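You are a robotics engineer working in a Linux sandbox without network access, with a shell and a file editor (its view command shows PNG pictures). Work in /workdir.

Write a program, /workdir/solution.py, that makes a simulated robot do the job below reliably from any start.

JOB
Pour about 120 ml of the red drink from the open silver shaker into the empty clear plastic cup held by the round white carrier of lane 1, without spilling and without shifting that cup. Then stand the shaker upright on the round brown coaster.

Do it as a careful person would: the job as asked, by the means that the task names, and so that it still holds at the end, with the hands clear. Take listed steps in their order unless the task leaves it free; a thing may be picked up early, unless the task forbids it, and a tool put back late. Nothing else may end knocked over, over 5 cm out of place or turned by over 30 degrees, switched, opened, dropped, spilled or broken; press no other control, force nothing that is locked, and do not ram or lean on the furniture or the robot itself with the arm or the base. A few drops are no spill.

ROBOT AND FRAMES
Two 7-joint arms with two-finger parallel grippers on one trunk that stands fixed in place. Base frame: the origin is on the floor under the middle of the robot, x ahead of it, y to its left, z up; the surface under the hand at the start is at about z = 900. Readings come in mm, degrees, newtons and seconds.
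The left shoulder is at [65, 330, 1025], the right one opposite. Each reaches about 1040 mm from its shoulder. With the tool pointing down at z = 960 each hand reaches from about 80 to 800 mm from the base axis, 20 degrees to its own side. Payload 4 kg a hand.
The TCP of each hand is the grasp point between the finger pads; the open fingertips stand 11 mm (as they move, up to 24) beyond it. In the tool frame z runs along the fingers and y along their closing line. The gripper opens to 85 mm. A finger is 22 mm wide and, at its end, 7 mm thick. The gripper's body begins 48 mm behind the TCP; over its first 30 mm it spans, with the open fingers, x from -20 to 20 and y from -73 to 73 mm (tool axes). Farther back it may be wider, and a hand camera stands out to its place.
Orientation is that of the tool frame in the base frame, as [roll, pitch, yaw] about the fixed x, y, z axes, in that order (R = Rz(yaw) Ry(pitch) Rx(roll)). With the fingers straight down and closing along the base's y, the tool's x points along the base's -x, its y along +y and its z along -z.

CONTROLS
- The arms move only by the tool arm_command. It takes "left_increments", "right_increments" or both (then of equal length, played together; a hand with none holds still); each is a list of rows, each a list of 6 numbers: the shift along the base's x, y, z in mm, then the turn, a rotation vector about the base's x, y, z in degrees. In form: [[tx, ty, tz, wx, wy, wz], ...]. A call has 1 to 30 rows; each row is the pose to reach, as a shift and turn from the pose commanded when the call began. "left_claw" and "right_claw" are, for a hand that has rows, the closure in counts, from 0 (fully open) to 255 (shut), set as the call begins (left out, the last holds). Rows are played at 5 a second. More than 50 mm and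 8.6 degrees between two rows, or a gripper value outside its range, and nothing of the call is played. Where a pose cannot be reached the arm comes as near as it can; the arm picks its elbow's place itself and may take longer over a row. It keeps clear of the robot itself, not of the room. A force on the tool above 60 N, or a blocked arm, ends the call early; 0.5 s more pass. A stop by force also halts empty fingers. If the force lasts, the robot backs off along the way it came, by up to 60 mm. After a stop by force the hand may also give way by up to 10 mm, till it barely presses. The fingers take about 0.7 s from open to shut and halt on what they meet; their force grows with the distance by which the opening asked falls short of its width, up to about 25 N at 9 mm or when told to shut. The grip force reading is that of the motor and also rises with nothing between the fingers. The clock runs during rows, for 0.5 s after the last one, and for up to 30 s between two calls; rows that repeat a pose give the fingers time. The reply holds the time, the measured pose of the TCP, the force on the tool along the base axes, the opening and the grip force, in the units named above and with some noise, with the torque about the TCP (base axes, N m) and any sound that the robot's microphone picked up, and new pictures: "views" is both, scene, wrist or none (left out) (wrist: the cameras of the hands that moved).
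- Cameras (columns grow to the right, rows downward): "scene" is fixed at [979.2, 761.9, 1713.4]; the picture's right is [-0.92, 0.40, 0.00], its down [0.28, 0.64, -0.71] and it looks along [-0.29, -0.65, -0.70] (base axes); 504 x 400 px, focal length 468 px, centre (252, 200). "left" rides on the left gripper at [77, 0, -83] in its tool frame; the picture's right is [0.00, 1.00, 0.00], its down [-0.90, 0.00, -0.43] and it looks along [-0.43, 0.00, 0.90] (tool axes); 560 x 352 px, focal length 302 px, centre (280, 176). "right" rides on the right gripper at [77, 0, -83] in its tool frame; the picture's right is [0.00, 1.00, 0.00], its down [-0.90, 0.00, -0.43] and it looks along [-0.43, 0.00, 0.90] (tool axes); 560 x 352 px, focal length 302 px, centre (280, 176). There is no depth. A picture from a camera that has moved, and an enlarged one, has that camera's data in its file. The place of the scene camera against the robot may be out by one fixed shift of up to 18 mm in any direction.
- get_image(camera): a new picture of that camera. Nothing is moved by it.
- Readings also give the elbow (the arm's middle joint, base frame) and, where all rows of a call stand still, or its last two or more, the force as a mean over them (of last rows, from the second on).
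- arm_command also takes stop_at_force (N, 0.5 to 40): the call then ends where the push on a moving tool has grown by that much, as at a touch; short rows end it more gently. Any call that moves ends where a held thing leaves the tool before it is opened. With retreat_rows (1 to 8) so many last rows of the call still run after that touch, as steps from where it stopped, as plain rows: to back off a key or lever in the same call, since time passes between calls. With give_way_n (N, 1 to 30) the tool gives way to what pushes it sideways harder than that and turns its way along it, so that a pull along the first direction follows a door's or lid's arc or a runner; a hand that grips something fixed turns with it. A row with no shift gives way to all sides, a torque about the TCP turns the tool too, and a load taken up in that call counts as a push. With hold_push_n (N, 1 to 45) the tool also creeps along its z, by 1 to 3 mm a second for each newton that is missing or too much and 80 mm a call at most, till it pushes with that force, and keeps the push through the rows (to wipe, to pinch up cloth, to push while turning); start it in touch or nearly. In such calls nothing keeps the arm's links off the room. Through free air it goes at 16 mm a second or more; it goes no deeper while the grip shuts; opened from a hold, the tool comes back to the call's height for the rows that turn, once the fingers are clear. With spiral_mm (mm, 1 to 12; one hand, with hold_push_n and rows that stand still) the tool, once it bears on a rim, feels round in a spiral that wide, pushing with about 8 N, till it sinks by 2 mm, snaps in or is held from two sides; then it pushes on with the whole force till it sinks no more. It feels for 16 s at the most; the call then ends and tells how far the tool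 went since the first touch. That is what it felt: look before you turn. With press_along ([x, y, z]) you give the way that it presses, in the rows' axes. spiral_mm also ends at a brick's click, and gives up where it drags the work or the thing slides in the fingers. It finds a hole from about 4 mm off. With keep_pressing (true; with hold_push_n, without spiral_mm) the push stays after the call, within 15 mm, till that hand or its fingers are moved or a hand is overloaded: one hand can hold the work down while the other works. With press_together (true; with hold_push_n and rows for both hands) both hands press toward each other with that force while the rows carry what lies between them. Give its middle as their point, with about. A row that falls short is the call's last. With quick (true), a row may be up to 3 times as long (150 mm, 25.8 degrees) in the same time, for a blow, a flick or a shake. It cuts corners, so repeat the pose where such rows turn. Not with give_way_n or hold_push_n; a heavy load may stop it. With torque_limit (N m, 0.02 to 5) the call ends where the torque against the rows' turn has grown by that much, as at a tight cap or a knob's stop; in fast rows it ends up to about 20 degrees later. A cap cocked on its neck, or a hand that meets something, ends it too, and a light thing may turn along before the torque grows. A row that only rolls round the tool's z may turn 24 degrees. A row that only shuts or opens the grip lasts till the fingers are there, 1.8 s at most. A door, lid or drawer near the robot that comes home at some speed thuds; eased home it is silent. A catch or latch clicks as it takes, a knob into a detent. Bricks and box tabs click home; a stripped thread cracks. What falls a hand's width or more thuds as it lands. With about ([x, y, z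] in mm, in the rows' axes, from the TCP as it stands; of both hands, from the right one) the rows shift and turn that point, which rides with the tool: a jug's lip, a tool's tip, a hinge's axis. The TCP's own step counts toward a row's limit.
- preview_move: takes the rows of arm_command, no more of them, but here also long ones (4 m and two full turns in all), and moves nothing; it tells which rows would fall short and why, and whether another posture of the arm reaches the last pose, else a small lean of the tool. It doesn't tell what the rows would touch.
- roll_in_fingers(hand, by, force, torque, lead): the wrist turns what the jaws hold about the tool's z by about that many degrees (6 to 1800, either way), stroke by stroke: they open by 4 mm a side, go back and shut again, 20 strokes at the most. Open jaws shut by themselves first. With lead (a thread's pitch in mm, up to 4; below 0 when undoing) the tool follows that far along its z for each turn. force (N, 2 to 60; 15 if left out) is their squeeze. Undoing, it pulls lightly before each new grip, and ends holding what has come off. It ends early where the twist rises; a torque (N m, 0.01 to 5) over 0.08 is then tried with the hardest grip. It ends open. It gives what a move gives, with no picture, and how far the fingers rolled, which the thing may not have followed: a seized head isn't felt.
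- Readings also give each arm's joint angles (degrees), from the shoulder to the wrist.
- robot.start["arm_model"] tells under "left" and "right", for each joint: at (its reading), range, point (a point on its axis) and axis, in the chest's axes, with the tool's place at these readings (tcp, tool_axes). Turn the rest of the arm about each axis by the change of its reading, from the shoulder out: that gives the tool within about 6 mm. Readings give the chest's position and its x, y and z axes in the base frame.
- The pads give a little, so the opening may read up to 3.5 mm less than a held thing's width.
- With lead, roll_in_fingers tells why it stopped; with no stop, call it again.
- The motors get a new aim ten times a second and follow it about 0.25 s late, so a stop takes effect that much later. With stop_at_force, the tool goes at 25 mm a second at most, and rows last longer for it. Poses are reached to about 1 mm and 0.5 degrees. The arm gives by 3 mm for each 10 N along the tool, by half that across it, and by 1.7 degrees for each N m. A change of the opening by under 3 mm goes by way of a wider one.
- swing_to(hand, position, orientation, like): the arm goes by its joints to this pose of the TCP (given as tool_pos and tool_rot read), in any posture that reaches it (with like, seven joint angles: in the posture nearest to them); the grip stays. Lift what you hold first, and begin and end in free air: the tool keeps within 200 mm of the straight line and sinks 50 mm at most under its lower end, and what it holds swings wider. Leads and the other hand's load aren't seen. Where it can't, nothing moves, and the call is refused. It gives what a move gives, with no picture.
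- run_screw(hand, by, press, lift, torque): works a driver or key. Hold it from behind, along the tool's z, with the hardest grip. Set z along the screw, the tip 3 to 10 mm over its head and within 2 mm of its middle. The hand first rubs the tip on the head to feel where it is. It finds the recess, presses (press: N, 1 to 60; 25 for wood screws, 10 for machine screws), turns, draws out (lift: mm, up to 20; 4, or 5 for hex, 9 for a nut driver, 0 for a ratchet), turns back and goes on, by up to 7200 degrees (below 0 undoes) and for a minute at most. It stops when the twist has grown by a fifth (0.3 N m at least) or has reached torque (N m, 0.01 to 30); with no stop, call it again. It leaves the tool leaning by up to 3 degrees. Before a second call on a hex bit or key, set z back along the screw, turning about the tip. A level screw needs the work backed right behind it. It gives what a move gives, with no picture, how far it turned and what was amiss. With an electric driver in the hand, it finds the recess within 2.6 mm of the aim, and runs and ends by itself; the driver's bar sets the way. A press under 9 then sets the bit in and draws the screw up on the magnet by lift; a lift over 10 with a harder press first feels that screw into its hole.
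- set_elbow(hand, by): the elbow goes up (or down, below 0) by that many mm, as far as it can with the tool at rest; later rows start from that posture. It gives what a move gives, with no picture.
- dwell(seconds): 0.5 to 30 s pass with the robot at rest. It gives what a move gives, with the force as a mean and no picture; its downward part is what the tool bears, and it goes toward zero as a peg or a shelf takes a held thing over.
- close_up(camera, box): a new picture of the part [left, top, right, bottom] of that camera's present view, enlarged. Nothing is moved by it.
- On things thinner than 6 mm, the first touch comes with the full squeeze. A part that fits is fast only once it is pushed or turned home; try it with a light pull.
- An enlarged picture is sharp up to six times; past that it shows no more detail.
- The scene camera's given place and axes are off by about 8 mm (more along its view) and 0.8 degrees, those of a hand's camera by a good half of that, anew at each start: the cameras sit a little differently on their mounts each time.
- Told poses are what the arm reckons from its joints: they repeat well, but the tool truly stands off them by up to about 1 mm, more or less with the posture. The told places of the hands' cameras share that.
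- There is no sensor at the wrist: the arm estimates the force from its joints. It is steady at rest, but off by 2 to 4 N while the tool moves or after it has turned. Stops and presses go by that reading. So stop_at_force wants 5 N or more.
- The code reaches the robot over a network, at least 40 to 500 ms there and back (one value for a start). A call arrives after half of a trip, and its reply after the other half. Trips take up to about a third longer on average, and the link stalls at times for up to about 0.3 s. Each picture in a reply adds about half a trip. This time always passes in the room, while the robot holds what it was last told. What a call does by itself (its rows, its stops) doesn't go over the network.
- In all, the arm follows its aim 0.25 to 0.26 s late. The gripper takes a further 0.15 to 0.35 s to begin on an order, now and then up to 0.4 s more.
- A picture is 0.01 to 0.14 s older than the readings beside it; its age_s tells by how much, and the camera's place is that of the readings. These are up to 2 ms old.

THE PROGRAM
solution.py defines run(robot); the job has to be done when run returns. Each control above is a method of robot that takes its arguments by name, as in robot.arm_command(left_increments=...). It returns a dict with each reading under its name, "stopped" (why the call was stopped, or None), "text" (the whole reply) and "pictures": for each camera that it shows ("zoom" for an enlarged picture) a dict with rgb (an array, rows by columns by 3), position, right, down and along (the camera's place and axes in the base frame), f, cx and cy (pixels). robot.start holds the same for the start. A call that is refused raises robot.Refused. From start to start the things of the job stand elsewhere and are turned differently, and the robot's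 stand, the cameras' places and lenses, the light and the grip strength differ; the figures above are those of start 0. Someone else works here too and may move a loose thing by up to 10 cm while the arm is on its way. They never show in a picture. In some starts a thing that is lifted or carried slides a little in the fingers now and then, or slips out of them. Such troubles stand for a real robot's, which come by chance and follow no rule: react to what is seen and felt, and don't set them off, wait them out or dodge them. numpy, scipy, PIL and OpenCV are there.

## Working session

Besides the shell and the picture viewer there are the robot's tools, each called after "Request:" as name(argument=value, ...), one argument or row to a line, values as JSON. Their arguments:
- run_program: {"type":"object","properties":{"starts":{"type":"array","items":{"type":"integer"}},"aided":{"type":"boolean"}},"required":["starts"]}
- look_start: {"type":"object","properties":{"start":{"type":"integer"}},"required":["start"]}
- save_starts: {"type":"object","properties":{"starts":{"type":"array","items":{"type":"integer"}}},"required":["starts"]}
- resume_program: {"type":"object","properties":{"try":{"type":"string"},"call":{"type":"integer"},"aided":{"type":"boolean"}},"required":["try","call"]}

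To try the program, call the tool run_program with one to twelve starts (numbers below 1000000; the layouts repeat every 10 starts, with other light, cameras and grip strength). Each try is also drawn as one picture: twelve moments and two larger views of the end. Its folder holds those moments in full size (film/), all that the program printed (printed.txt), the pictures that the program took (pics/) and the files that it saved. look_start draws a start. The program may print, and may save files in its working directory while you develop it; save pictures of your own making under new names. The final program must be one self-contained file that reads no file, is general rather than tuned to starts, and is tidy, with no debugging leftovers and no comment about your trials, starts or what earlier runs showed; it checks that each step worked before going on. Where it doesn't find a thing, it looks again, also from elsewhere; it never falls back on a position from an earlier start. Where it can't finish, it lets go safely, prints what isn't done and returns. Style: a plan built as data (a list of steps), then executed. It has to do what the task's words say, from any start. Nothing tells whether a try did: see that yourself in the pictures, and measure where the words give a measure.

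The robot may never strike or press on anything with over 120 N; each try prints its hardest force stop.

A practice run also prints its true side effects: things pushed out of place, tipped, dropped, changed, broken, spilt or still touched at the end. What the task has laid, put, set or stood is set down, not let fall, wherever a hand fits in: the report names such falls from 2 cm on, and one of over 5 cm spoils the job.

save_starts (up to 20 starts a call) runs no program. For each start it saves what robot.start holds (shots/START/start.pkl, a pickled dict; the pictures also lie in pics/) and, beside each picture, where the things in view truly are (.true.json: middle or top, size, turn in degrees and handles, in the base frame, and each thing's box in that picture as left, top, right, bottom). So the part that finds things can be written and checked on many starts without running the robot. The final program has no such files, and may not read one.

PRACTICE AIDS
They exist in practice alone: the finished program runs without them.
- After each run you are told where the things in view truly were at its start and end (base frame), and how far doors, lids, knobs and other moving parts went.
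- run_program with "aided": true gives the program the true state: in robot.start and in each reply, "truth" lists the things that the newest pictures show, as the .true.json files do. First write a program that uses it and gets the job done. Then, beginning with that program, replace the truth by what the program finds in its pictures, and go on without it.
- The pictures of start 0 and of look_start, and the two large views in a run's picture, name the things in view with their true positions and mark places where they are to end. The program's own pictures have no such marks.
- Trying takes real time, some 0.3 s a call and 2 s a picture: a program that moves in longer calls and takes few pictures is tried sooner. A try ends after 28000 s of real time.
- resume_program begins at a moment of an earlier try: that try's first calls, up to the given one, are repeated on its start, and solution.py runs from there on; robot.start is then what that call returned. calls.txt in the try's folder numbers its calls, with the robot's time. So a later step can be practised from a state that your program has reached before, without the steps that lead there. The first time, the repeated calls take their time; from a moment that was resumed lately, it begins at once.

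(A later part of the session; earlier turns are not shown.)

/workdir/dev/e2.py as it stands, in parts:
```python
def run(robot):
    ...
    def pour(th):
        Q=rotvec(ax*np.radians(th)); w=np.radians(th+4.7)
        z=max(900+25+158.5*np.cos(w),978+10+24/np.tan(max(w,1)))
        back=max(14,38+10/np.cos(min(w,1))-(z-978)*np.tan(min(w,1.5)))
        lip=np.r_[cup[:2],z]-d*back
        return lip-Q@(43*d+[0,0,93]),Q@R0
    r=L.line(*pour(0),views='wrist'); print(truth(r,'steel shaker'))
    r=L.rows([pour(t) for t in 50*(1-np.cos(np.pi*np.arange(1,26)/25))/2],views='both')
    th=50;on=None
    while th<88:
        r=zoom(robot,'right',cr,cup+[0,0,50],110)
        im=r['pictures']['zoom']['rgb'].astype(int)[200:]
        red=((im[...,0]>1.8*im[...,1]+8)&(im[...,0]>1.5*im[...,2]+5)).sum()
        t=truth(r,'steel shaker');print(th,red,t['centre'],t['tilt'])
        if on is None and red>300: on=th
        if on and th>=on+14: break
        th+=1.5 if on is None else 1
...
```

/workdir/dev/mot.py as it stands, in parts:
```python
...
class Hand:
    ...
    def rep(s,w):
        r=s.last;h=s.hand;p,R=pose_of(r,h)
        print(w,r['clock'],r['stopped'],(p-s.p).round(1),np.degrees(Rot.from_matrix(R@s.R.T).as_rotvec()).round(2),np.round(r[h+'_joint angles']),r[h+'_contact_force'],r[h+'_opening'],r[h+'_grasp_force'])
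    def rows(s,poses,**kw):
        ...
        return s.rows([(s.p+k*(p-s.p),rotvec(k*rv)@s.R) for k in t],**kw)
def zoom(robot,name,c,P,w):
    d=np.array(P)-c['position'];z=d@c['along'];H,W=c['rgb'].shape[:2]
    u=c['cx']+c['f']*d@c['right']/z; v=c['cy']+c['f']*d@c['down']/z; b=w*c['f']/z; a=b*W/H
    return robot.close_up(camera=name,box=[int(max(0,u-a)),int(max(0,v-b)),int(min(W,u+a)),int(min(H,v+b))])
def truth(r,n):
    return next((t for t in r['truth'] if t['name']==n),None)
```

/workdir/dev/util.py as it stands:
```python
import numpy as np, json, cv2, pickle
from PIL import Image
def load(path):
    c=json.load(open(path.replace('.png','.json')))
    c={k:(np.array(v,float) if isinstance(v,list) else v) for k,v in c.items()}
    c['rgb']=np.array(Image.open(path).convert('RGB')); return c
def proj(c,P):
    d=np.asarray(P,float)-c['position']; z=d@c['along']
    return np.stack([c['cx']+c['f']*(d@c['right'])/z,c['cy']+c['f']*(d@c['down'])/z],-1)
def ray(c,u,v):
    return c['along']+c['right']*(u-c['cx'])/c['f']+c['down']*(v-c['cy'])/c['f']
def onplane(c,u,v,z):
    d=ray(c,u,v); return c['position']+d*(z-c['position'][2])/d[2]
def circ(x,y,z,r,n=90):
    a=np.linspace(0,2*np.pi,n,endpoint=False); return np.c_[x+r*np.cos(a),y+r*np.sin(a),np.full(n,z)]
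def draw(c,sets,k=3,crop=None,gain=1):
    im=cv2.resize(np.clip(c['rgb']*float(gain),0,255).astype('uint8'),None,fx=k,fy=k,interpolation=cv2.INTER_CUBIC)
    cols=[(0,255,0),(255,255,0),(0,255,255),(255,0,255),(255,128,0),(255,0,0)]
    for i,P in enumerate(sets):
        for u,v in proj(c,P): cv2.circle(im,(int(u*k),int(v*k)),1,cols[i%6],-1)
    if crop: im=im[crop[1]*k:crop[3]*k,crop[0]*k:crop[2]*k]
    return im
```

View /workdir/pics/a4.png

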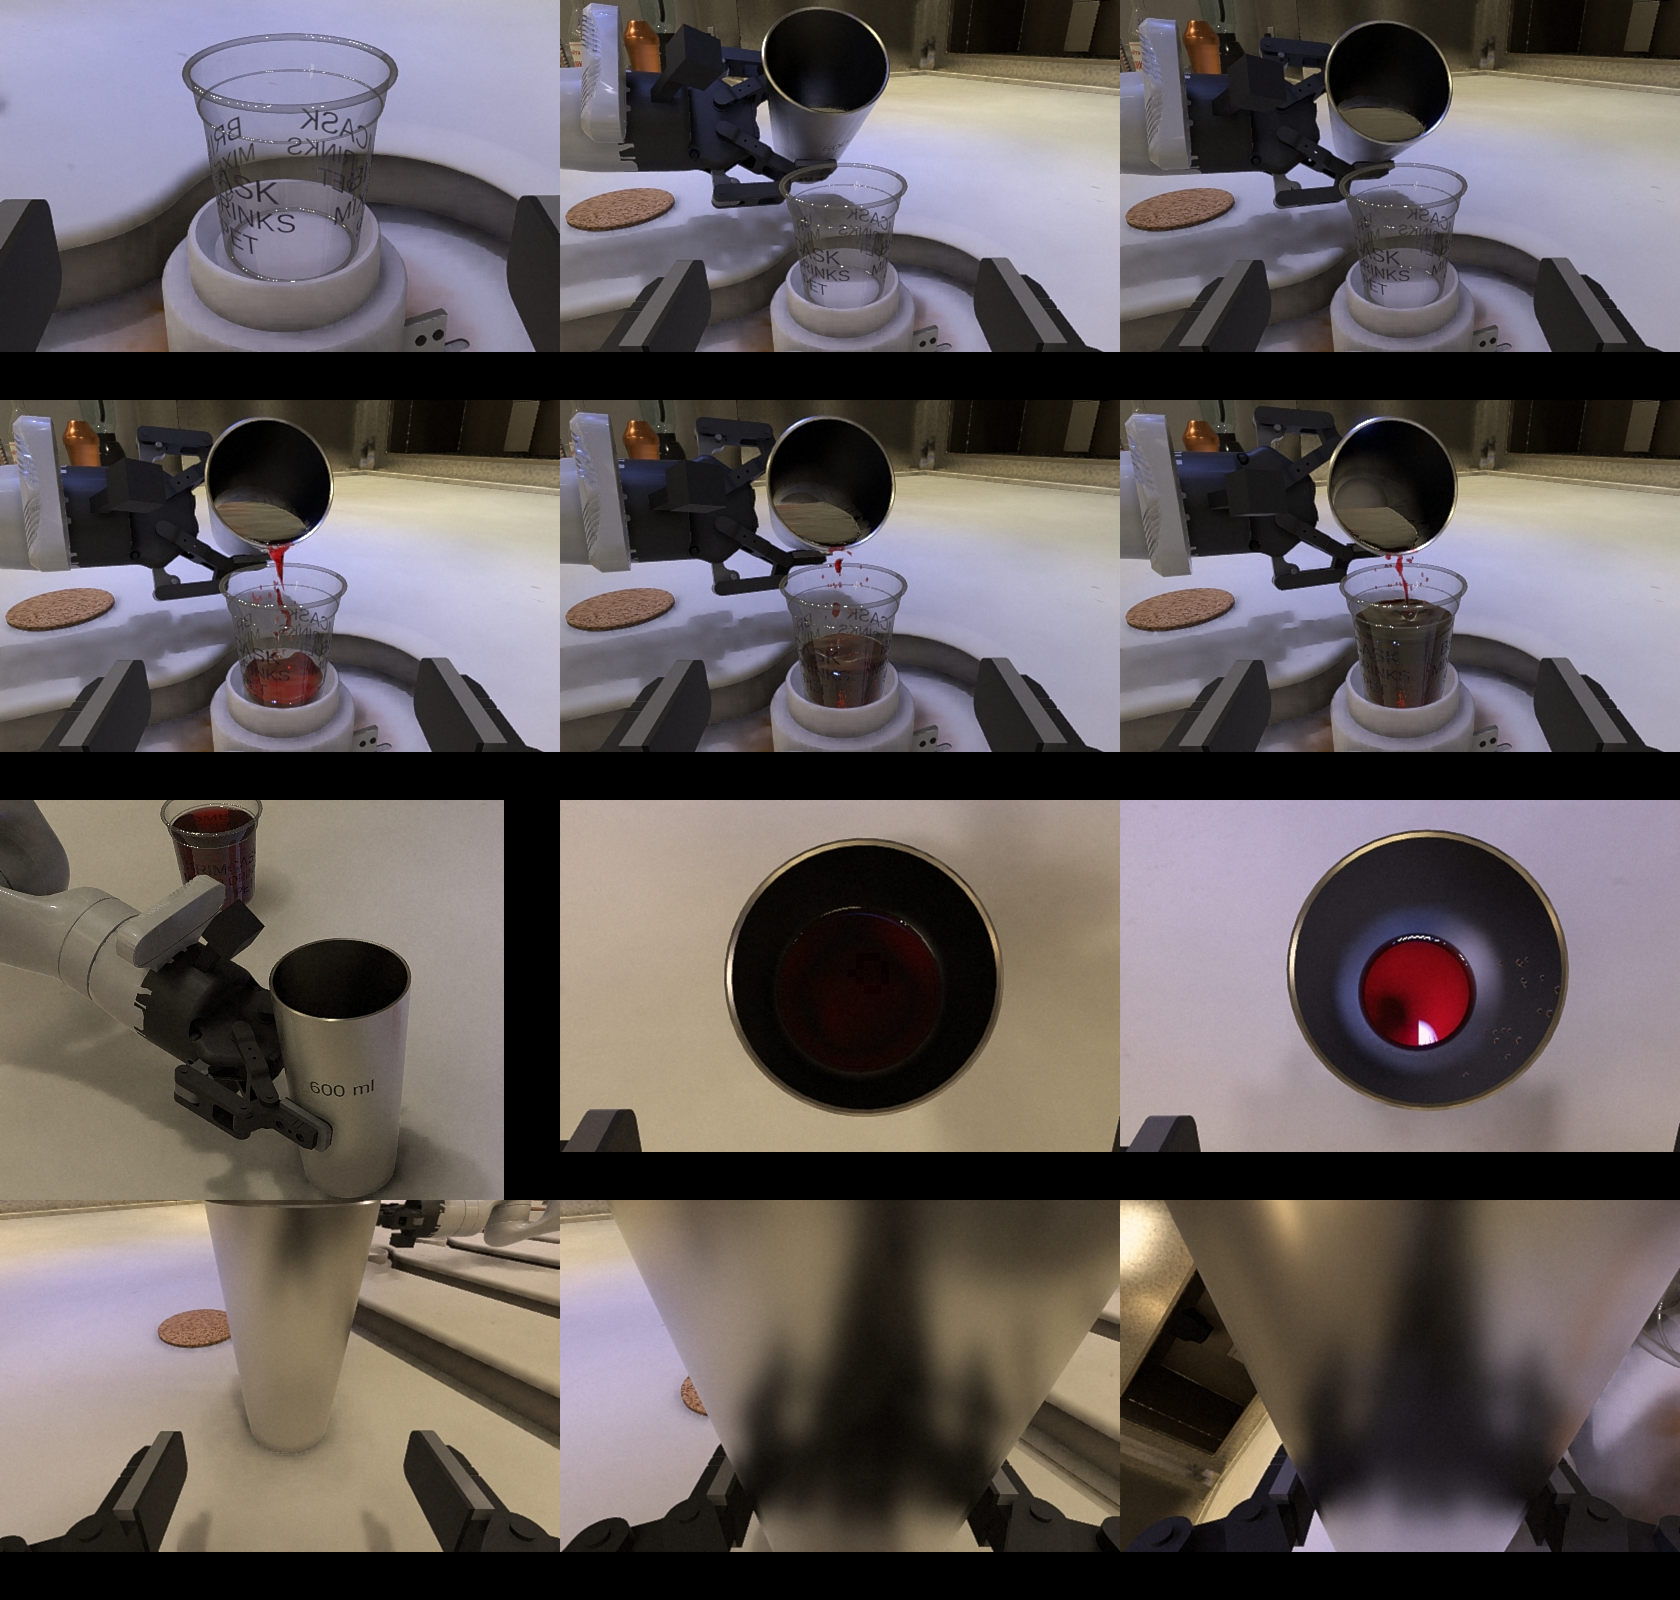

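```bash
cd /workdir/dev && cat > p1_base.py <<'EOF'
"""Pour 120 ml from the shaker into the cup of lane 1, then stand the shaker on the coaster.

The left hand handles the shaker. The right hand only carries the camera that watches the
shaker's lip and the level in the cup. Lengths are in mm, angles in degrees, volumes in ml.
"""
import cv2
import numpy as np
from scipy import ndimage
from scipy.optimize import brentq, least_squares
from scipy.spatial.transform import Rotation

WANTED_ML = 120.0

# Shapes of the things. Heights count from a thing's own foot.
COUNTER_Z = 900.0
SHAKER_HEIGHT, SHAKER_FOOT_R, SHAKER_RIM_R, SHAKER_MOUTH_R = 158.0, 30.0, 43.0, 41.0
SHAKER_FLOOR, SHAKER_FLOOR_R = 4.0, 28.5
COASTER_R, COASTER_HEIGHT = 50.0, 6.0
CUP_FOOT_Z = 895.5
CUP_RIM, CUP_RIM_R, CUP_BEAD = 81.0, 36.3, 2.7
CUP_FLOOR, CUP_FLOOR_R, CUP_FLARE = 2.0, 25.0, 0.125
COLLAR_TOP, COLLAR_R = 18.0, 37.0

UP = np.array([0.0, 0.0, 1.0])


class Trouble(Exception):
    """A step did not work."""


# ---------------------------------------------------------------- geometry

def turn(vector):
    """Matrix of a rotation vector."""
    return Rotation.from_rotvec(vector, degrees=True).as_matrix()


def turn_between(first, second):
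    """Rotation vector that takes one orientation to another."""
    return Rotation.from_matrix(second @ first.T).as_rotvec(degrees=True)


def unit(vector):
    return vector / np.linalg.norm(vector, axis=-1, keepdims=True)


def level(heading):
    """Level unit vector with this heading."""
    return np.array([np.cos(np.radians(heading)), np.sin(np.radians(heading)), 0.0])


def heading_of(vector):
    return np.degrees(np.arctan2(vector[1], vector[0]))


def at_height(point, z):
    return np.array([point[0], point[1], z], float)


def apart(first, second):
    """Distance as seen from above."""
    return float(np.hypot(first[0] - second[0], first[1] - second[1]))


def spokes(count, axis=UP):
    """Unit vectors all round an axis."""
    first = unit(np.cross(axis, np.eye(3)[np.argmin(np.abs(axis))]))
    angle = np.linspace(0, 2 * np.pi, count, endpoint=False)[:, None]
    return np.cos(angle) * first + np.sin(angle) * np.cross(axis, first)


def grid_of(*axes):
    return np.stack(np.meshgrid(*axes, indexing="ij"), axis=-1)


def cone_ml(floor_radius, flare, depth):
    top = floor_radius + flare * depth
    return np.pi * depth * (floor_radius ** 2 + floor_radius * top + top ** 2) / 3000


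# ---------------------------------------------------------------- pictures

CAMERA_AT = np.array([77.0, 0.0, -83.0])
CAMERA_AXES = np.array([[0, 1, 0], [-0.9028, 0, -0.43], [-0.43, 0, 0.9028]]).T


class Picture:
    """A picture with its camera. `mount` corrects the told camera: a shift, then a turn."""

    def __init__(self, camera, data, mount):
        axes = np.column_stack([data["right"], data["down"], data["along"]])
        self.camera = camera
        self.eye = np.asarray(data["position"], float) + axes @ mount[:3]
        self.axes = axes @ turn(mount[3:])
        self.f = data["f"]
        self.middle = np.array([data["cx"], data["cy"]])
        self.rgb = np.asarray(data["rgb"], np.float32)
        self.size = np.array(self.rgb.shape[1::-1])
        self.soft = cv2.GaussianBlur(self.rgb, (0, 0), 0.7)
        self.light = np.log(self.soft.mean(axis=2) + 10)

    def project(self, points):
        local = (points - self.eye) @ self.axes
        return self.middle + self.f * local[..., :2] / np.maximum(local[..., 2:], 1.0)

    def scale(self, point):
        """Pixels per mm at a point."""
        return self.f / max((point - self.eye) @ self.axes[:, 2], 1.0)

    def shows(self, points):
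        pixels = self.project(points)
        return np.all((pixels > 1) & (pixels < self.size - 1), axis=-1)

    def edge(self, points, along, outward):
        """Pixels and outward pixel normals of points on an edge."""
        pixels = self.project(points)
        normals = unit((self.project(points + along) - self.project(points - along))[:, ::-1] * [1, -1] + 1e-9)
        side = np.sum((self.project(points + outward) - pixels) * normals, axis=1, keepdims=True)
        return pixels, np.where(side < 0, -normals, normals)

    def circle(self, centre, radius, axis=UP):
        outward = spokes(72, axis)
        return self.edge(centre + radius * outward, np.cross(axis, outward), outward)


def sample(image, pixels):
    return ndimage.map_coordinates(image, [pixels[..., 1] - 0.5, pixels[..., 0] - 0.5], order=1, mode="nearest")


def rise(image, pixels, normals, width=1.0):
    """How much an image grows across an edge."""
    return sample(image, pixels + width * normals) - sample(image, pixels - width * normals)


def fit_outline(outline, response, least, guess, slack, windows=(4, 2.5, 2.5)):
    """Fit an outline's parameters to the edges near it. Also gives the share of it that was seen."""
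    values = guess = np.asarray(guess, float)
    for window in windows:
        pixels, normals = outline(values)
        offsets = np.arange(-window, window + 0.01, 0.25)
        strength = response(pixels[:, None] + normals[:, None] * offsets[:, None], normals[:, None])
        found = pixels + normals * offsets[strength.argmax(axis=1), None]
        strong = strength.max(axis=1) > least

        def misses(trial):
            return np.sum((outline(trial)[0] - found) * normals, axis=1)[strong]

        def costs(trial):
            miss = misses(trial)
            return np.r_[np.sign(miss) * np.sqrt(np.log1p((miss / 0.5) ** 2)), (trial - guess) / slack]

        values = values + least_squares(lambda change: costs(values + change), 0 * values, x_scale=slack).x
    return values, np.sum(np.abs(misses(values)) < 1.0) / len(pixels)


# Edges of an open finger's pad in the tool frame: from, to, towards the lighter side, points.
PAD_EDGES = [
    ((10.8, 44.5, 8.6), (10.8, 47.8, 8.6), (0, 0, 1), 4),
    ((10.8, 49.2, 6.6), (10.8, 49.2, 1.6), (0, 1, 0), 4),
    ((10.8, 49.2, -7.0), (10.8, 49.2, -23.0), (0, -1, 0), 6),
    ((10.8, 44.1, 6.5), (10.8, 44.1, -23.0), (0, 1, 0), 10),
    ((10.8, 45.0, -25.6), (10.8, 48.0, -25.6), (0, 0, 1), 4),
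    ((7.0, 42.6, 11.7), (-5.0, 42.6, 11.7), (0, 0, 1), 6),
    ((-10.8, 42.6, 3.5), (-10.8, 42.6, -7.0), (-1, 0, 0), 6),
]


def measure_mount(data):
    """How a hand's camera sits on its mount, from where it sees the open fingers; or None."""
    points, along, lighter = [], [], []
    for mirror in np.array([[1, 1, 1], [1, -1, 1]]):
        for begin, end, side, count in PAD_EDGES:
            points += list(np.linspace(begin, end, count) * mirror)
            along += [unit(np.subtract(end, begin) * mirror)] * count
            lighter += [side * mirror] * count
    points, along, lighter = np.array(points), np.array(along), np.array(lighter)
    picture = Picture("hand", data, np.zeros(6))

    def outline(mount):
        picture.eye, picture.axes = CAMERA_AT + CAMERA_AXES @ mount[:3], CAMERA_AXES @ turn(mount[3:])
        return picture.edge(points, along, lighter)

    normals = outline(np.zeros(6))[1]
    across = np.arange(-11.2, 11.3, 0.7)
    shifts = grid_of(across, across, np.arange(-18, 18.1, 1.5)).reshape(-1, 3)
    pixels = picture.project(points - (shifts @ CAMERA_AXES.T)[:, None])
    best = shifts[np.clip(rise(picture.light, pixels, normals, 2), -0.3, 0.3).mean(axis=1).argmax()]
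    grey = picture.soft.mean(axis=2)
    mount, seen = fit_outline(outline, lambda at, normal: rise(grey, at, normal, 0.7), 2.0,
                              np.r_[best, 0, 0, 0], np.array([3, 3, 5, 0.2, 0.2, 0.3]))
    return mount if seen > 0.7 else None
EOF
cat > geo.py <<'EOF'
from p1_base import *
import util
np.set_printoptions(precision=2,suppress=True)
D='../runs/003_start6/pics/'
for f in ('000_right','003_right','007_right','011_right','000_left','015_left','019_left','099_left'):
    print(f,measure_mount(util.load(D+f+'.png')))
mr=measure_mount(util.load(D+'003_right.png')); ml=measure_mount(util.load(D+'015_left.png'))
def show(p,sets,k,crop,gain=1.3):
    c=dict(position=p.eye,right=p.axes[:,0],down=p.axes[:,1],along=p.axes[:,2],f=p.f,cx=p.middle[0],cy=p.middle[1],rgb=p.rgb)
    return util.draw(c,sets,k,crop,gain)
for f in ('004','008','012'):
    p=Picture('right',util.load(D+f+'_zoom.png'),mr)
    img=ndimage.grey_opening(p.light,size=3)
    def line(w): return lambda at,n:(np.minimum(sample(img,at+(w+1.2)*n),sample(img,at-(w+1.2)*n))-(sample(img,at+w*.6*n)+sample(img,at-w*.6*n))/2)
    c=np.array([940,-74,976.5]); w=p.scale(c)*1.35
    v,s=fit_outline(lambda v:p.circle(v[:3],v[3]),line(w),.04,np.r_[c,36.3],np.array([1,1,1,3]),(9,5,2.5,2.5)); print(f,'rim',v,s)
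    for nm,z,r,resp in (('rib',963,33,line(.8)),('floor',898,24.5,line(1.2)),('collar',914,36.5,lambda at,n:2*sample(p.light,at)-sample(p.light,at+3*n)-sample(p.light,at-3*n))):
        u,s=fit_outline(lambda u:p.circle(np.r_[v[:2],u[0]],u[1]),resp,.04,[z,r],np.array([5,5]),(8,5,2.5,2.5)); print('   ',nm,u,s)
for f,c in (('016',[612,184,1058.]),('100',[815,156,1064.])):
    p=Picture('left',util.load(D+f+'_zoom.png'),ml)
    v,s=fit_outline(lambda v:p.circle(v[:3],v[3]),lambda a,n:rise(p.light,a,n),.1,np.r_[c,40.5],np.array([3,3,.1,3]),(6,3,2,2)); print(f,'mouth',v,s)
    u,s=fit_outline(lambda u:p.circle(v[:3],u[0]),lambda a,n:abs(rise(p.light,a,n)),.1,[43.2],np.array([3]),(2,2)); print('  outer',u,s)
    red=p.soft[...,0]-p.soft[...,1]
    z=985 if f=='016' else 925
    u,s=fit_outline(lambda u:p.circle(np.r_[u[:2],z],u[2]),lambda a,n:-rise(red,a,n,2),2,np.r_[v[:2],35 if f=='016' else 30],np.array([3,3,5]),(12,6,3)); print('  liquid',z,u,s,p.eye)
x,y=940,-74
p=Picture('right',util.load(D+'090_zoom.png'),mr)
a=show(p,[],3,(150,0,430,352),1.6)
p=Picture('right',util.load(D+'012_zoom.png'),mr)
b=show(p,[util.circ(x,y,895.5+h,25+.125*h,60) for h in (0,20,40,60,80)],3,(150,0,430,352),1.6)
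from PIL import Image
Image.fromarray(np.hstack([a,b])).save('../pics/a5.png')
EOF
python3 geo.py
```

```text
000_right [-0.05  5.2  -5.49 -0.02 -0.04  0.41]
003_right [-0.15  5.25 -5.46  0.02 -0.    0.39]
007_right [-0.06  5.13 -5.46 -0.06 -0.05  0.4 ]
011_right [-0.06  5.06 -5.47 -0.09 -0.03  0.42]
000_left [-5.94  0.9   2.62  0.11 -0.03  0.17]
015_left [-6.14  0.98  2.63  0.17  0.04  0.11]
019_left [-5.99  0.96  2.63  0.14 -0.01  0.17]
099_left [-6.1   1.01  2.65  0.19  0.02  0.12]
004 rim [940.72 -73.8  976.97  37.3 ] 0.3194444444444444
    rib [965.07  35.59] 0.6388888888888888
    floor [899.93  27.07] 0.6388888888888888
    collar [909.44  38.32] 0.8611111111111112
008 rim [940.54 -73.81 977.88  39.28] 0.6944444444444444
    rib [963.88  35.49] 0.625
    floor [898.05  26.9 ] 0.5694444444444444
    collar [915.92  33.56] 0.3472222222222222
012 rim [943.03 -75.44 977.7   39.49] 0.9722222222222222
    rib [963.65  35.83] 0.7777777777777778
    floor [898.41  26.72] 0.5694444444444444
    collar [912.43  36.28] 0.1527777777777778
016 mouth [ 611.95  182.91 1058.     40.84] 1.0
  outer [43.24] 0.8055555555555556
  liquid 985 [611.85 182.87  33.77] 0.5972222222222222 [ 595.98  188.76 1256.45]
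100 mouth [ 814.73  154.47 1064.     40.97] 1.0
  outer [43.23] 0.7638888888888888
  liquid 925 [814.69 154.5   27.3 ] 0.8888888888888888 [ 796.71  162.83 1260.61]
```

View /workdir/pics/a5.png

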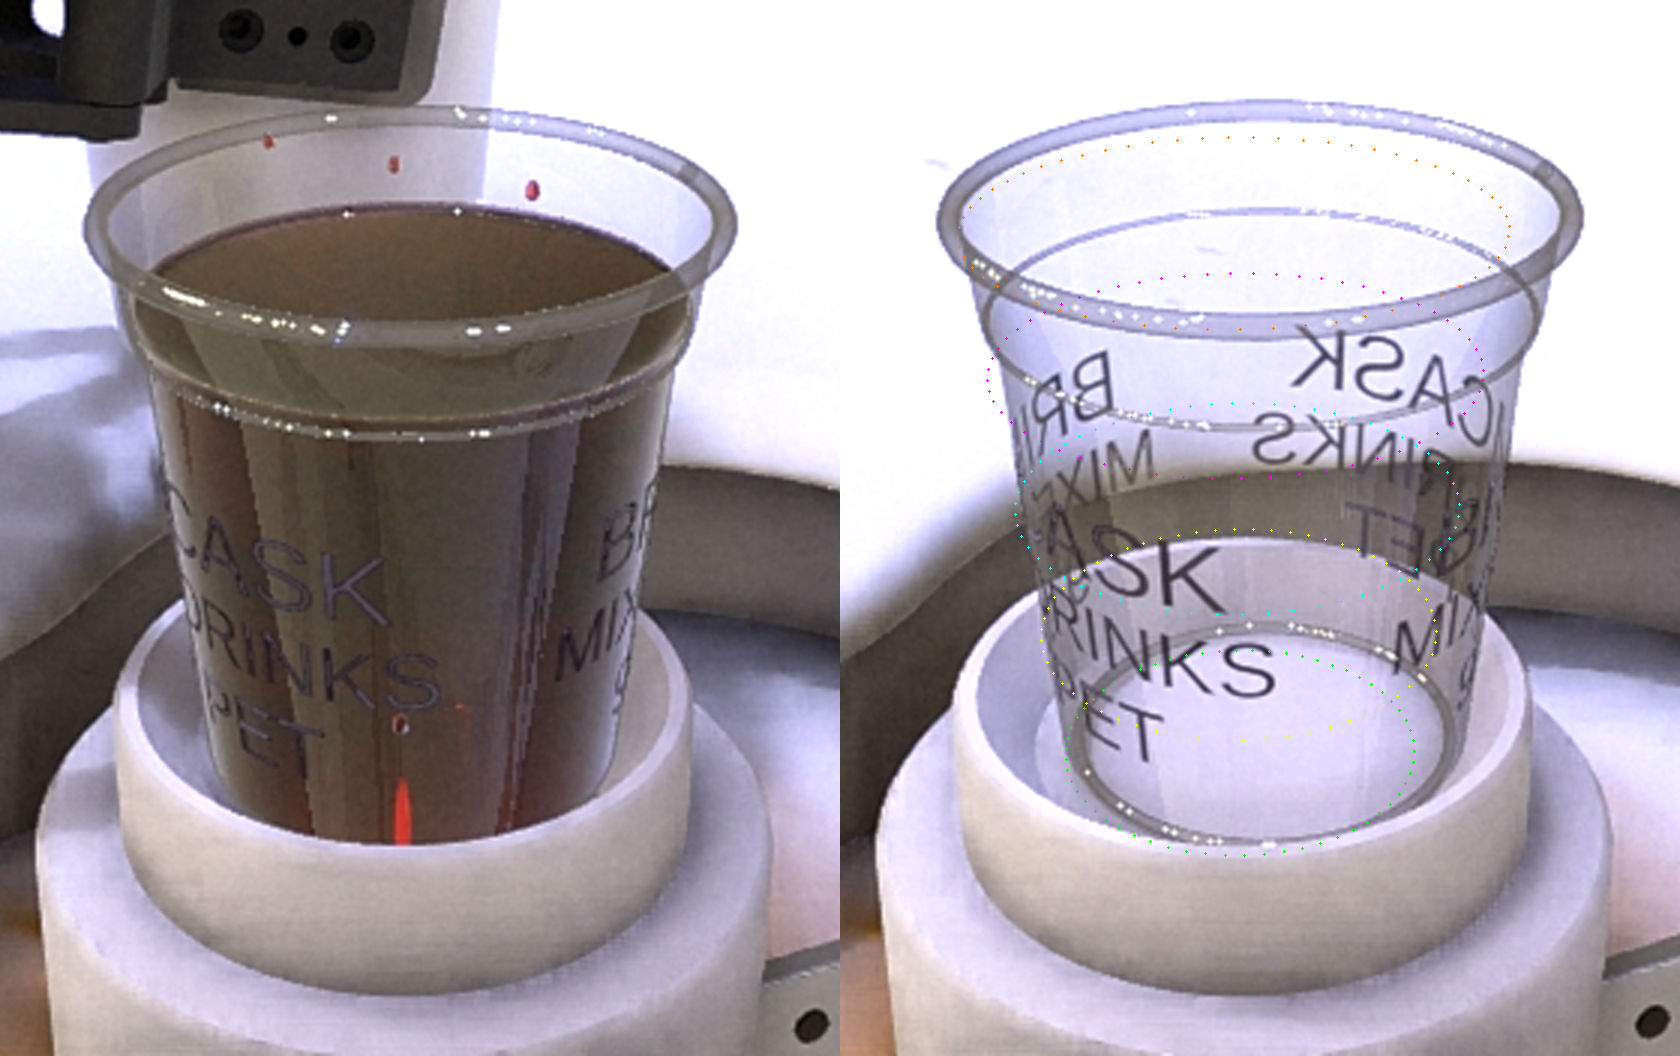

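```bash
cd /workdir/dev && python3 - <<'EOF'
m=open('mot.py').read()
i=m.index("        print(w,r['clock']"); j=m.index("\n",i)
m2=m[:i]+"        t=truth(r,'plastic cup'); print(h,w,r['clock'],t and (t['centre'],t['yaw']))"+m[j:]
e=open('e2.py').read()
e=e[:e.index("    th=50;on=None")]+"    for i in range(2): L.last=robot.dwell(seconds=15); L.rep('dwell')\n"
e=e.replace("zoom(robot","(robot").replace("print(","(")
open('../solution.py','w').write(open('kin.py').read()+m2+e)
EOF
```

```text
(no output)
```

Request:
run_program(
  starts=[6],
  aided=true,
)

```text
start 6: the program ran to its end; ended at 94 s after 19 calls; force stops 0; side effects: cup lane tipped; shaker tipped; cup lane was pushed out of place; shaker is still touched; picture: runs/004_start6/film.png
truly, at the start (base frame, mm): steel shaker middle [612.0, 184.0, 979.0], turned -5.0 degrees; plastic cup middle [940.0, -74.0, 937.0], turned -28.0 degrees; coaster middle [813.0, 157.0, 903.0], turned -19.0 degrees; first lane key middle [245.0, -68.0, 904.0], slid to -0.0 (shut 0.0, open 3.0)
truly, at the end (base frame, mm): steel shaker middle [970.0, 24.0, 999.0], turned 5.0 degrees; plastic cup middle [941.0, -62.0, 935.0], turned -2.0 degrees; coaster middle [813.0, 157.0, 903.0], turned -19.0 degrees; first cup carrier middle [940.0, -74.0, 868.0], slid to -0.0 (shut 0.0, open 641.0)
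truly, parts that move: first lane key slides from 0 (shut) to 3 (open) mm: -0 at the start, -0 to -0 on the way, -0 at the end; first cup carrier slides from 0 (shut) to 641 (open) mm: 0 at the start, 0 to 0 on the way, -0 at the end; second cup carrier slides from 0 (shut) to 609 (open) mm: 0 at the start, 0 to 0 on the way, 0 at the end; third cup carrier slides from 0 (shut) to 591 (open) mm: 0 at the start, 0 to 0 on the way, 0 at the end
right swing 6.6 ([940.0, -74.0, 937.0], -28.0)
right swing 13.2 ([940.0, -74.0, 937.0], -28.0)
right swing 20.3 ([940.0, -74.0, 937.0], -28.0)
left swing 30.2 ([940.0, -74.0, 937.0], -28.0)
left swing 38.0 ([940.0, -74.0, 937.0], -28.0)
left rows 40.4 ([940.0, -74.0, 937.0], -28.0)
left rows 43.5 ([940.0, -74.0, 937.0], -28.0)
left rows 45.7 ([940.0, -74.0, 937.0], -28.0)
left rows 47.7 ([940.0, -74.0, 937.0], -28.0)
left rows 55.2 ([940.0, -74.0, 937.0], -28.0)
left rows 61.9 ([941.0, -62.0, 935.0], -2.0)
left dwell 78.0 ([941.0, -62.0, 935.0], -2.0)
left dwell 93.8 ([941.0, -62.0, 935.0], -2.0)
```

```bash
cd /workdir/dev && cat > geo2.py <<'EOF'
from p1_base import *
import util
np.set_printoptions(precision=2,suppress=True,linewidth=200)
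D='../runs/003_start6/pics/'
mr=measure_mount(util.load(D+'003_right.png'))
for f in (D+'004_zoom',D+'008_zoom',D+'012_zoom',D+'090_zoom','../runs/002_start6/pics/007_zoom'):
    p=Picture('right',util.load(f+'.png'),mr)
    img=ndimage.grey_opening(p.light,size=3)
    def line(w): return lambda at,n:(np.minimum(sample(img,at+(w+1.2)*n),sample(img,at-(w+1.2)*n))-(sample(img,at+w*.6*n)+sample(img,at-w*.6*n))/2)
    c=np.array([940,-74,977.5]); w=p.scale(c)*1.5
    v,s=max((fit_outline(lambda v:p.circle(np.r_[v[:2],977.5],v[2]),line(w),.04,np.r_[c[:2]+d,39.3],np.array([9,9,3]),(12,5,2.5,2.5)) for d in ([0,0],[0,-3],[3,-2])),key=lambda a:a[1]); print(f[-8:],'rim',v,s)
    for nm,z,r,resp in (('rib',963.5,35.7,line(.8)),('floor',898,26.8,line(1.2))):
        u,s=fit_outline(lambda u:p.circle(np.r_[v[:2],u[0]],u[1]),resp,.04,[z,r],np.array([5,5]),(5,2.5,2.5)); print('   ',nm,u,s)
    u,s=max((fit_outline(lambda u:p.circle(u[:3],u[3]),lambda at,n:np.minimum(sample(p.light,at)-sample(p.light,at+w*1.2*n),sample(p.light,at)-sample(p.light,at-w*1.2*n)),.02,[940,-74,z,39],np.array([1,1,5,5]),(8,5,2.5,2.5)) for z in (908,911,914)),key=lambda a:a[1]); print('    collar',u,s)
    if '090' in f or '012' in f:
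        look=unit(at_height(v,0)-at_height(p.eye,0)); rs=np.arange(24,40,.1); out=[]
        for z in range(915,972,6):
            rr=[]
            for sg in (1,-1):
                d=apart(v,p.eye); k=(33+.125*(p.eye[2]-z))/d
                sd=sg*np.cross(look,UP)*np.sqrt(1-k*k)-k*look
                pr=np.mean([sample(p.light,p.project(at_height(v,z+dz)+(rs+.12*dz)[:,None]*sd)) for dz in (-2,-1,0,1,2)],0)
                g=np.abs(np.gradient(pr))*(abs(rs-(28+.123*(z-895)))<1.8); rr.append(rs[g.argmax()])
            out.append(rr)
        print(np.array(out).T); print(np.polyfit(np.arange(915,972,6)-895.5,np.mean(out,1),1).round(4).tolist())
EOF
python3 geo2.py
```

```text
004_zoom rim [938.99 -75.21  38.79] 0.3888888888888889
    rib [966.61  36.41] 0.2361111111111111
    floor [904.82  26.52] 0.3888888888888889
    collar [940.07 -74.05 908.7   38.63] 0.7361111111111112
008_zoom rim [941.54 -73.73  39.42] 0.6944444444444444
    rib [963.37  35.66] 0.625
    floor [897.26  27.02] 0.5694444444444444
    collar [939.87 -74.04 906.6   38.72] 0.6805555555555556
012_zoom rim [943.43 -74.96  39.6 ] 0.9166666666666666
    rib [963.39  35.89] 0.8055555555555556
    floor [897.95  26.79] 0.5416666666666666
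    collar [940.15 -74.13 906.66  38.89] 0.7361111111111112
[[30.4 32.3 31.8 30.9 32.2 33.3 33.6 34.2 36.1 37.2]
 [30.3 30.9 31.4 32.1 32.9 33.2 33.6 34.2 36.2 37.3]]
[0.1151, 27.8528]
090_zoom rim [940.42 -76.28  39.31] 0.5833333333333334
    rib [964.38  35.93] 0.4305555555555556
    floor [901.76  23.91] 0.08333333333333333
    collar [940.14 -74.23 906.05  38.77] 0.5277777777777778
[[30.  30.6 31.2 32.  32.5 32.8 33.9 34.3 36.1 37.3]
 [29.8 29.5 31.1 31.8 32.1 32.7 33.7 34.5 36.2 37.6]]
[0.1344, 26.7357]
007_zoom rim [941.79 -73.06  39.66] 0.9444444444444444
    rib [963.68  35.62] 0.6944444444444444
    floor [897.86  27.05] 0.6527777777777778
    collar [940.27 -74.31 906.97  38.7 ] 0.7916666666666666
```

```bash
cd /workdir/dev && cat > geo3.py <<'EOF'
from p1_base import *
import util,glob
np.set_printoptions(precision=2,suppress=True,linewidth=200)
p=Picture('scene',util.load('../runs/002_start6/pics/003_zoom.png'),np.zeros(6))
c=util.onplane(util.load('../runs/002_start6/pics/003_zoom.png'),267.5,88,1058)
v,s=fit_outline(lambda v:p.circle(v,40.9),lambda a,n:rise(p.light,a,n),.1,c,np.array([30,30,30]),(6,3,2,2)); print(v,s)
look=unit(at_height(v,0)-at_height(p.eye,0)); rs=np.arange(24,46,.1); out=[]; hs=np.arange(12,140,12)
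for h in hs:
    z=v[2]-158+h;rr=[]
    for sg in (1,-1):
        k=(36+.075*(p.eye[2]-z))/apart(v,p.eye); sd=sg*np.cross(look,UP)*np.sqrt(1-k*k)-k*look
        pr=np.mean([sample(p.light,p.project(at_height(v,z+dz)+(rs+.075*dz)[:,None]*sd)) for dz in range(-5,6)],0)
        g=np.abs(np.gradient(pr))*(abs(rs-(30+.08*h))<2.5); rr.append(rs[g.argmax()])
    out.append(rr)
print(np.array(out).T,np.polyfit(hs,np.mean(out,1),1).round(4).tolist())
D='../runs/003_start6/pics/'
mr=measure_mount(util.load(D+'003_right.png'))
fs=[f for f in sorted(glob.glob(D+'*zoom.png')) if 48<=int(f[-12:-9])<=87]
ths=[62,63.5,65]+list(np.arange(66.5,81,1))
cup=np.array([940.4,-76.3,895.5]); hs=np.arange(1,80,.25)
def wall(p):
    a=heading_of(cup-p.eye)+np.arange(-50,51,2.5); d=np.array([level(x) for x in a])
    P=cup+hs[:,None,None]*UP+(27+.125*hs)[:,None,None]*d
    return sample(np.log(p.soft[...,1:].mean(2)+10),p.project(P))
def vmax(th,r0=28.7,fl=3,r1=40.9):
    h=np.linspace(fl,158,300); r=r0+(r1-r0)*(h-fl)/(158-fl)
    s=np.clip((r1-(158-h)/np.tan(np.radians(th)))/r,-1,1)
    return np.trapezoid(r*r*(np.arccos(s)-s*np.sqrt(1-s*s)),h)/1000
ref=wall(Picture('r',util.load(fs[0]),mr)); strips=[]
for th,f in zip(ths+[80.5],fs+[D+'090_zoom.png']):
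    w=wall(Picture('r',util.load(f),mr)); strips.append(np.exp(w[::-1])-10)
    dark=np.percentile(ref,90)-1.0
    e=np.median(np.clip(ref-w,0,1)-np.maximum(.5*(ref-dark),.05),axis=1); h=hs[np.cumsum(e).argmax()]
    V=cone_ml(27,.125,h-1.5); print(th,h,round(V),round(vmax(th)),round(V+vmax(th)),end=' | ')
from PIL import Image
Image.fromarray(np.clip(np.hstack(strips)*1.6,0,255).astype('uint8')).resize((1558,316)).save('../pics/a6.png')
print(vmax(0.01))
EOF
python3 geo3.py
```

```text
[ 621.97  174.48 1053.63] 0.9583333333333334
[[31.5 32.3 33.6 34.6 35.6 36.5 37.5 38.5 39.5 40.4 41.3]
 [31.1 32.1 33.3 34.4 35.4 36.3 37.3 38.3 39.3 40.3 41.3]] [0.0834, 30.3736]
62 1.0 -1 267 266 | 63.5 1.0 -1 250 249 | 65 1.0 -1 231 230 | 66.5 9.25 18 211 230 | 67.5 13.75 30 197 227 | 68.5 17.0 38 183 221 | 69.5 22.0 52 169 220 | 70.5 25.5 61 155 216 | 71.5 29.25 72 141 213 | 72.5 34.5 88 127 215 | 73.5 39.0 102 114 215 | 74.5 43.0 114 100 215 | 75.5 46.75 127 88 215 | 76.5 50.75 140 75 216 | 77.5 57.25 163 64 227 | 78.5 60.5 175 52 228 | 79.5 62.0 181 42 223 | 80.5 65.25 193 32 225 | 80.5 70.25 213 32 245 | 594.3898697824592
```

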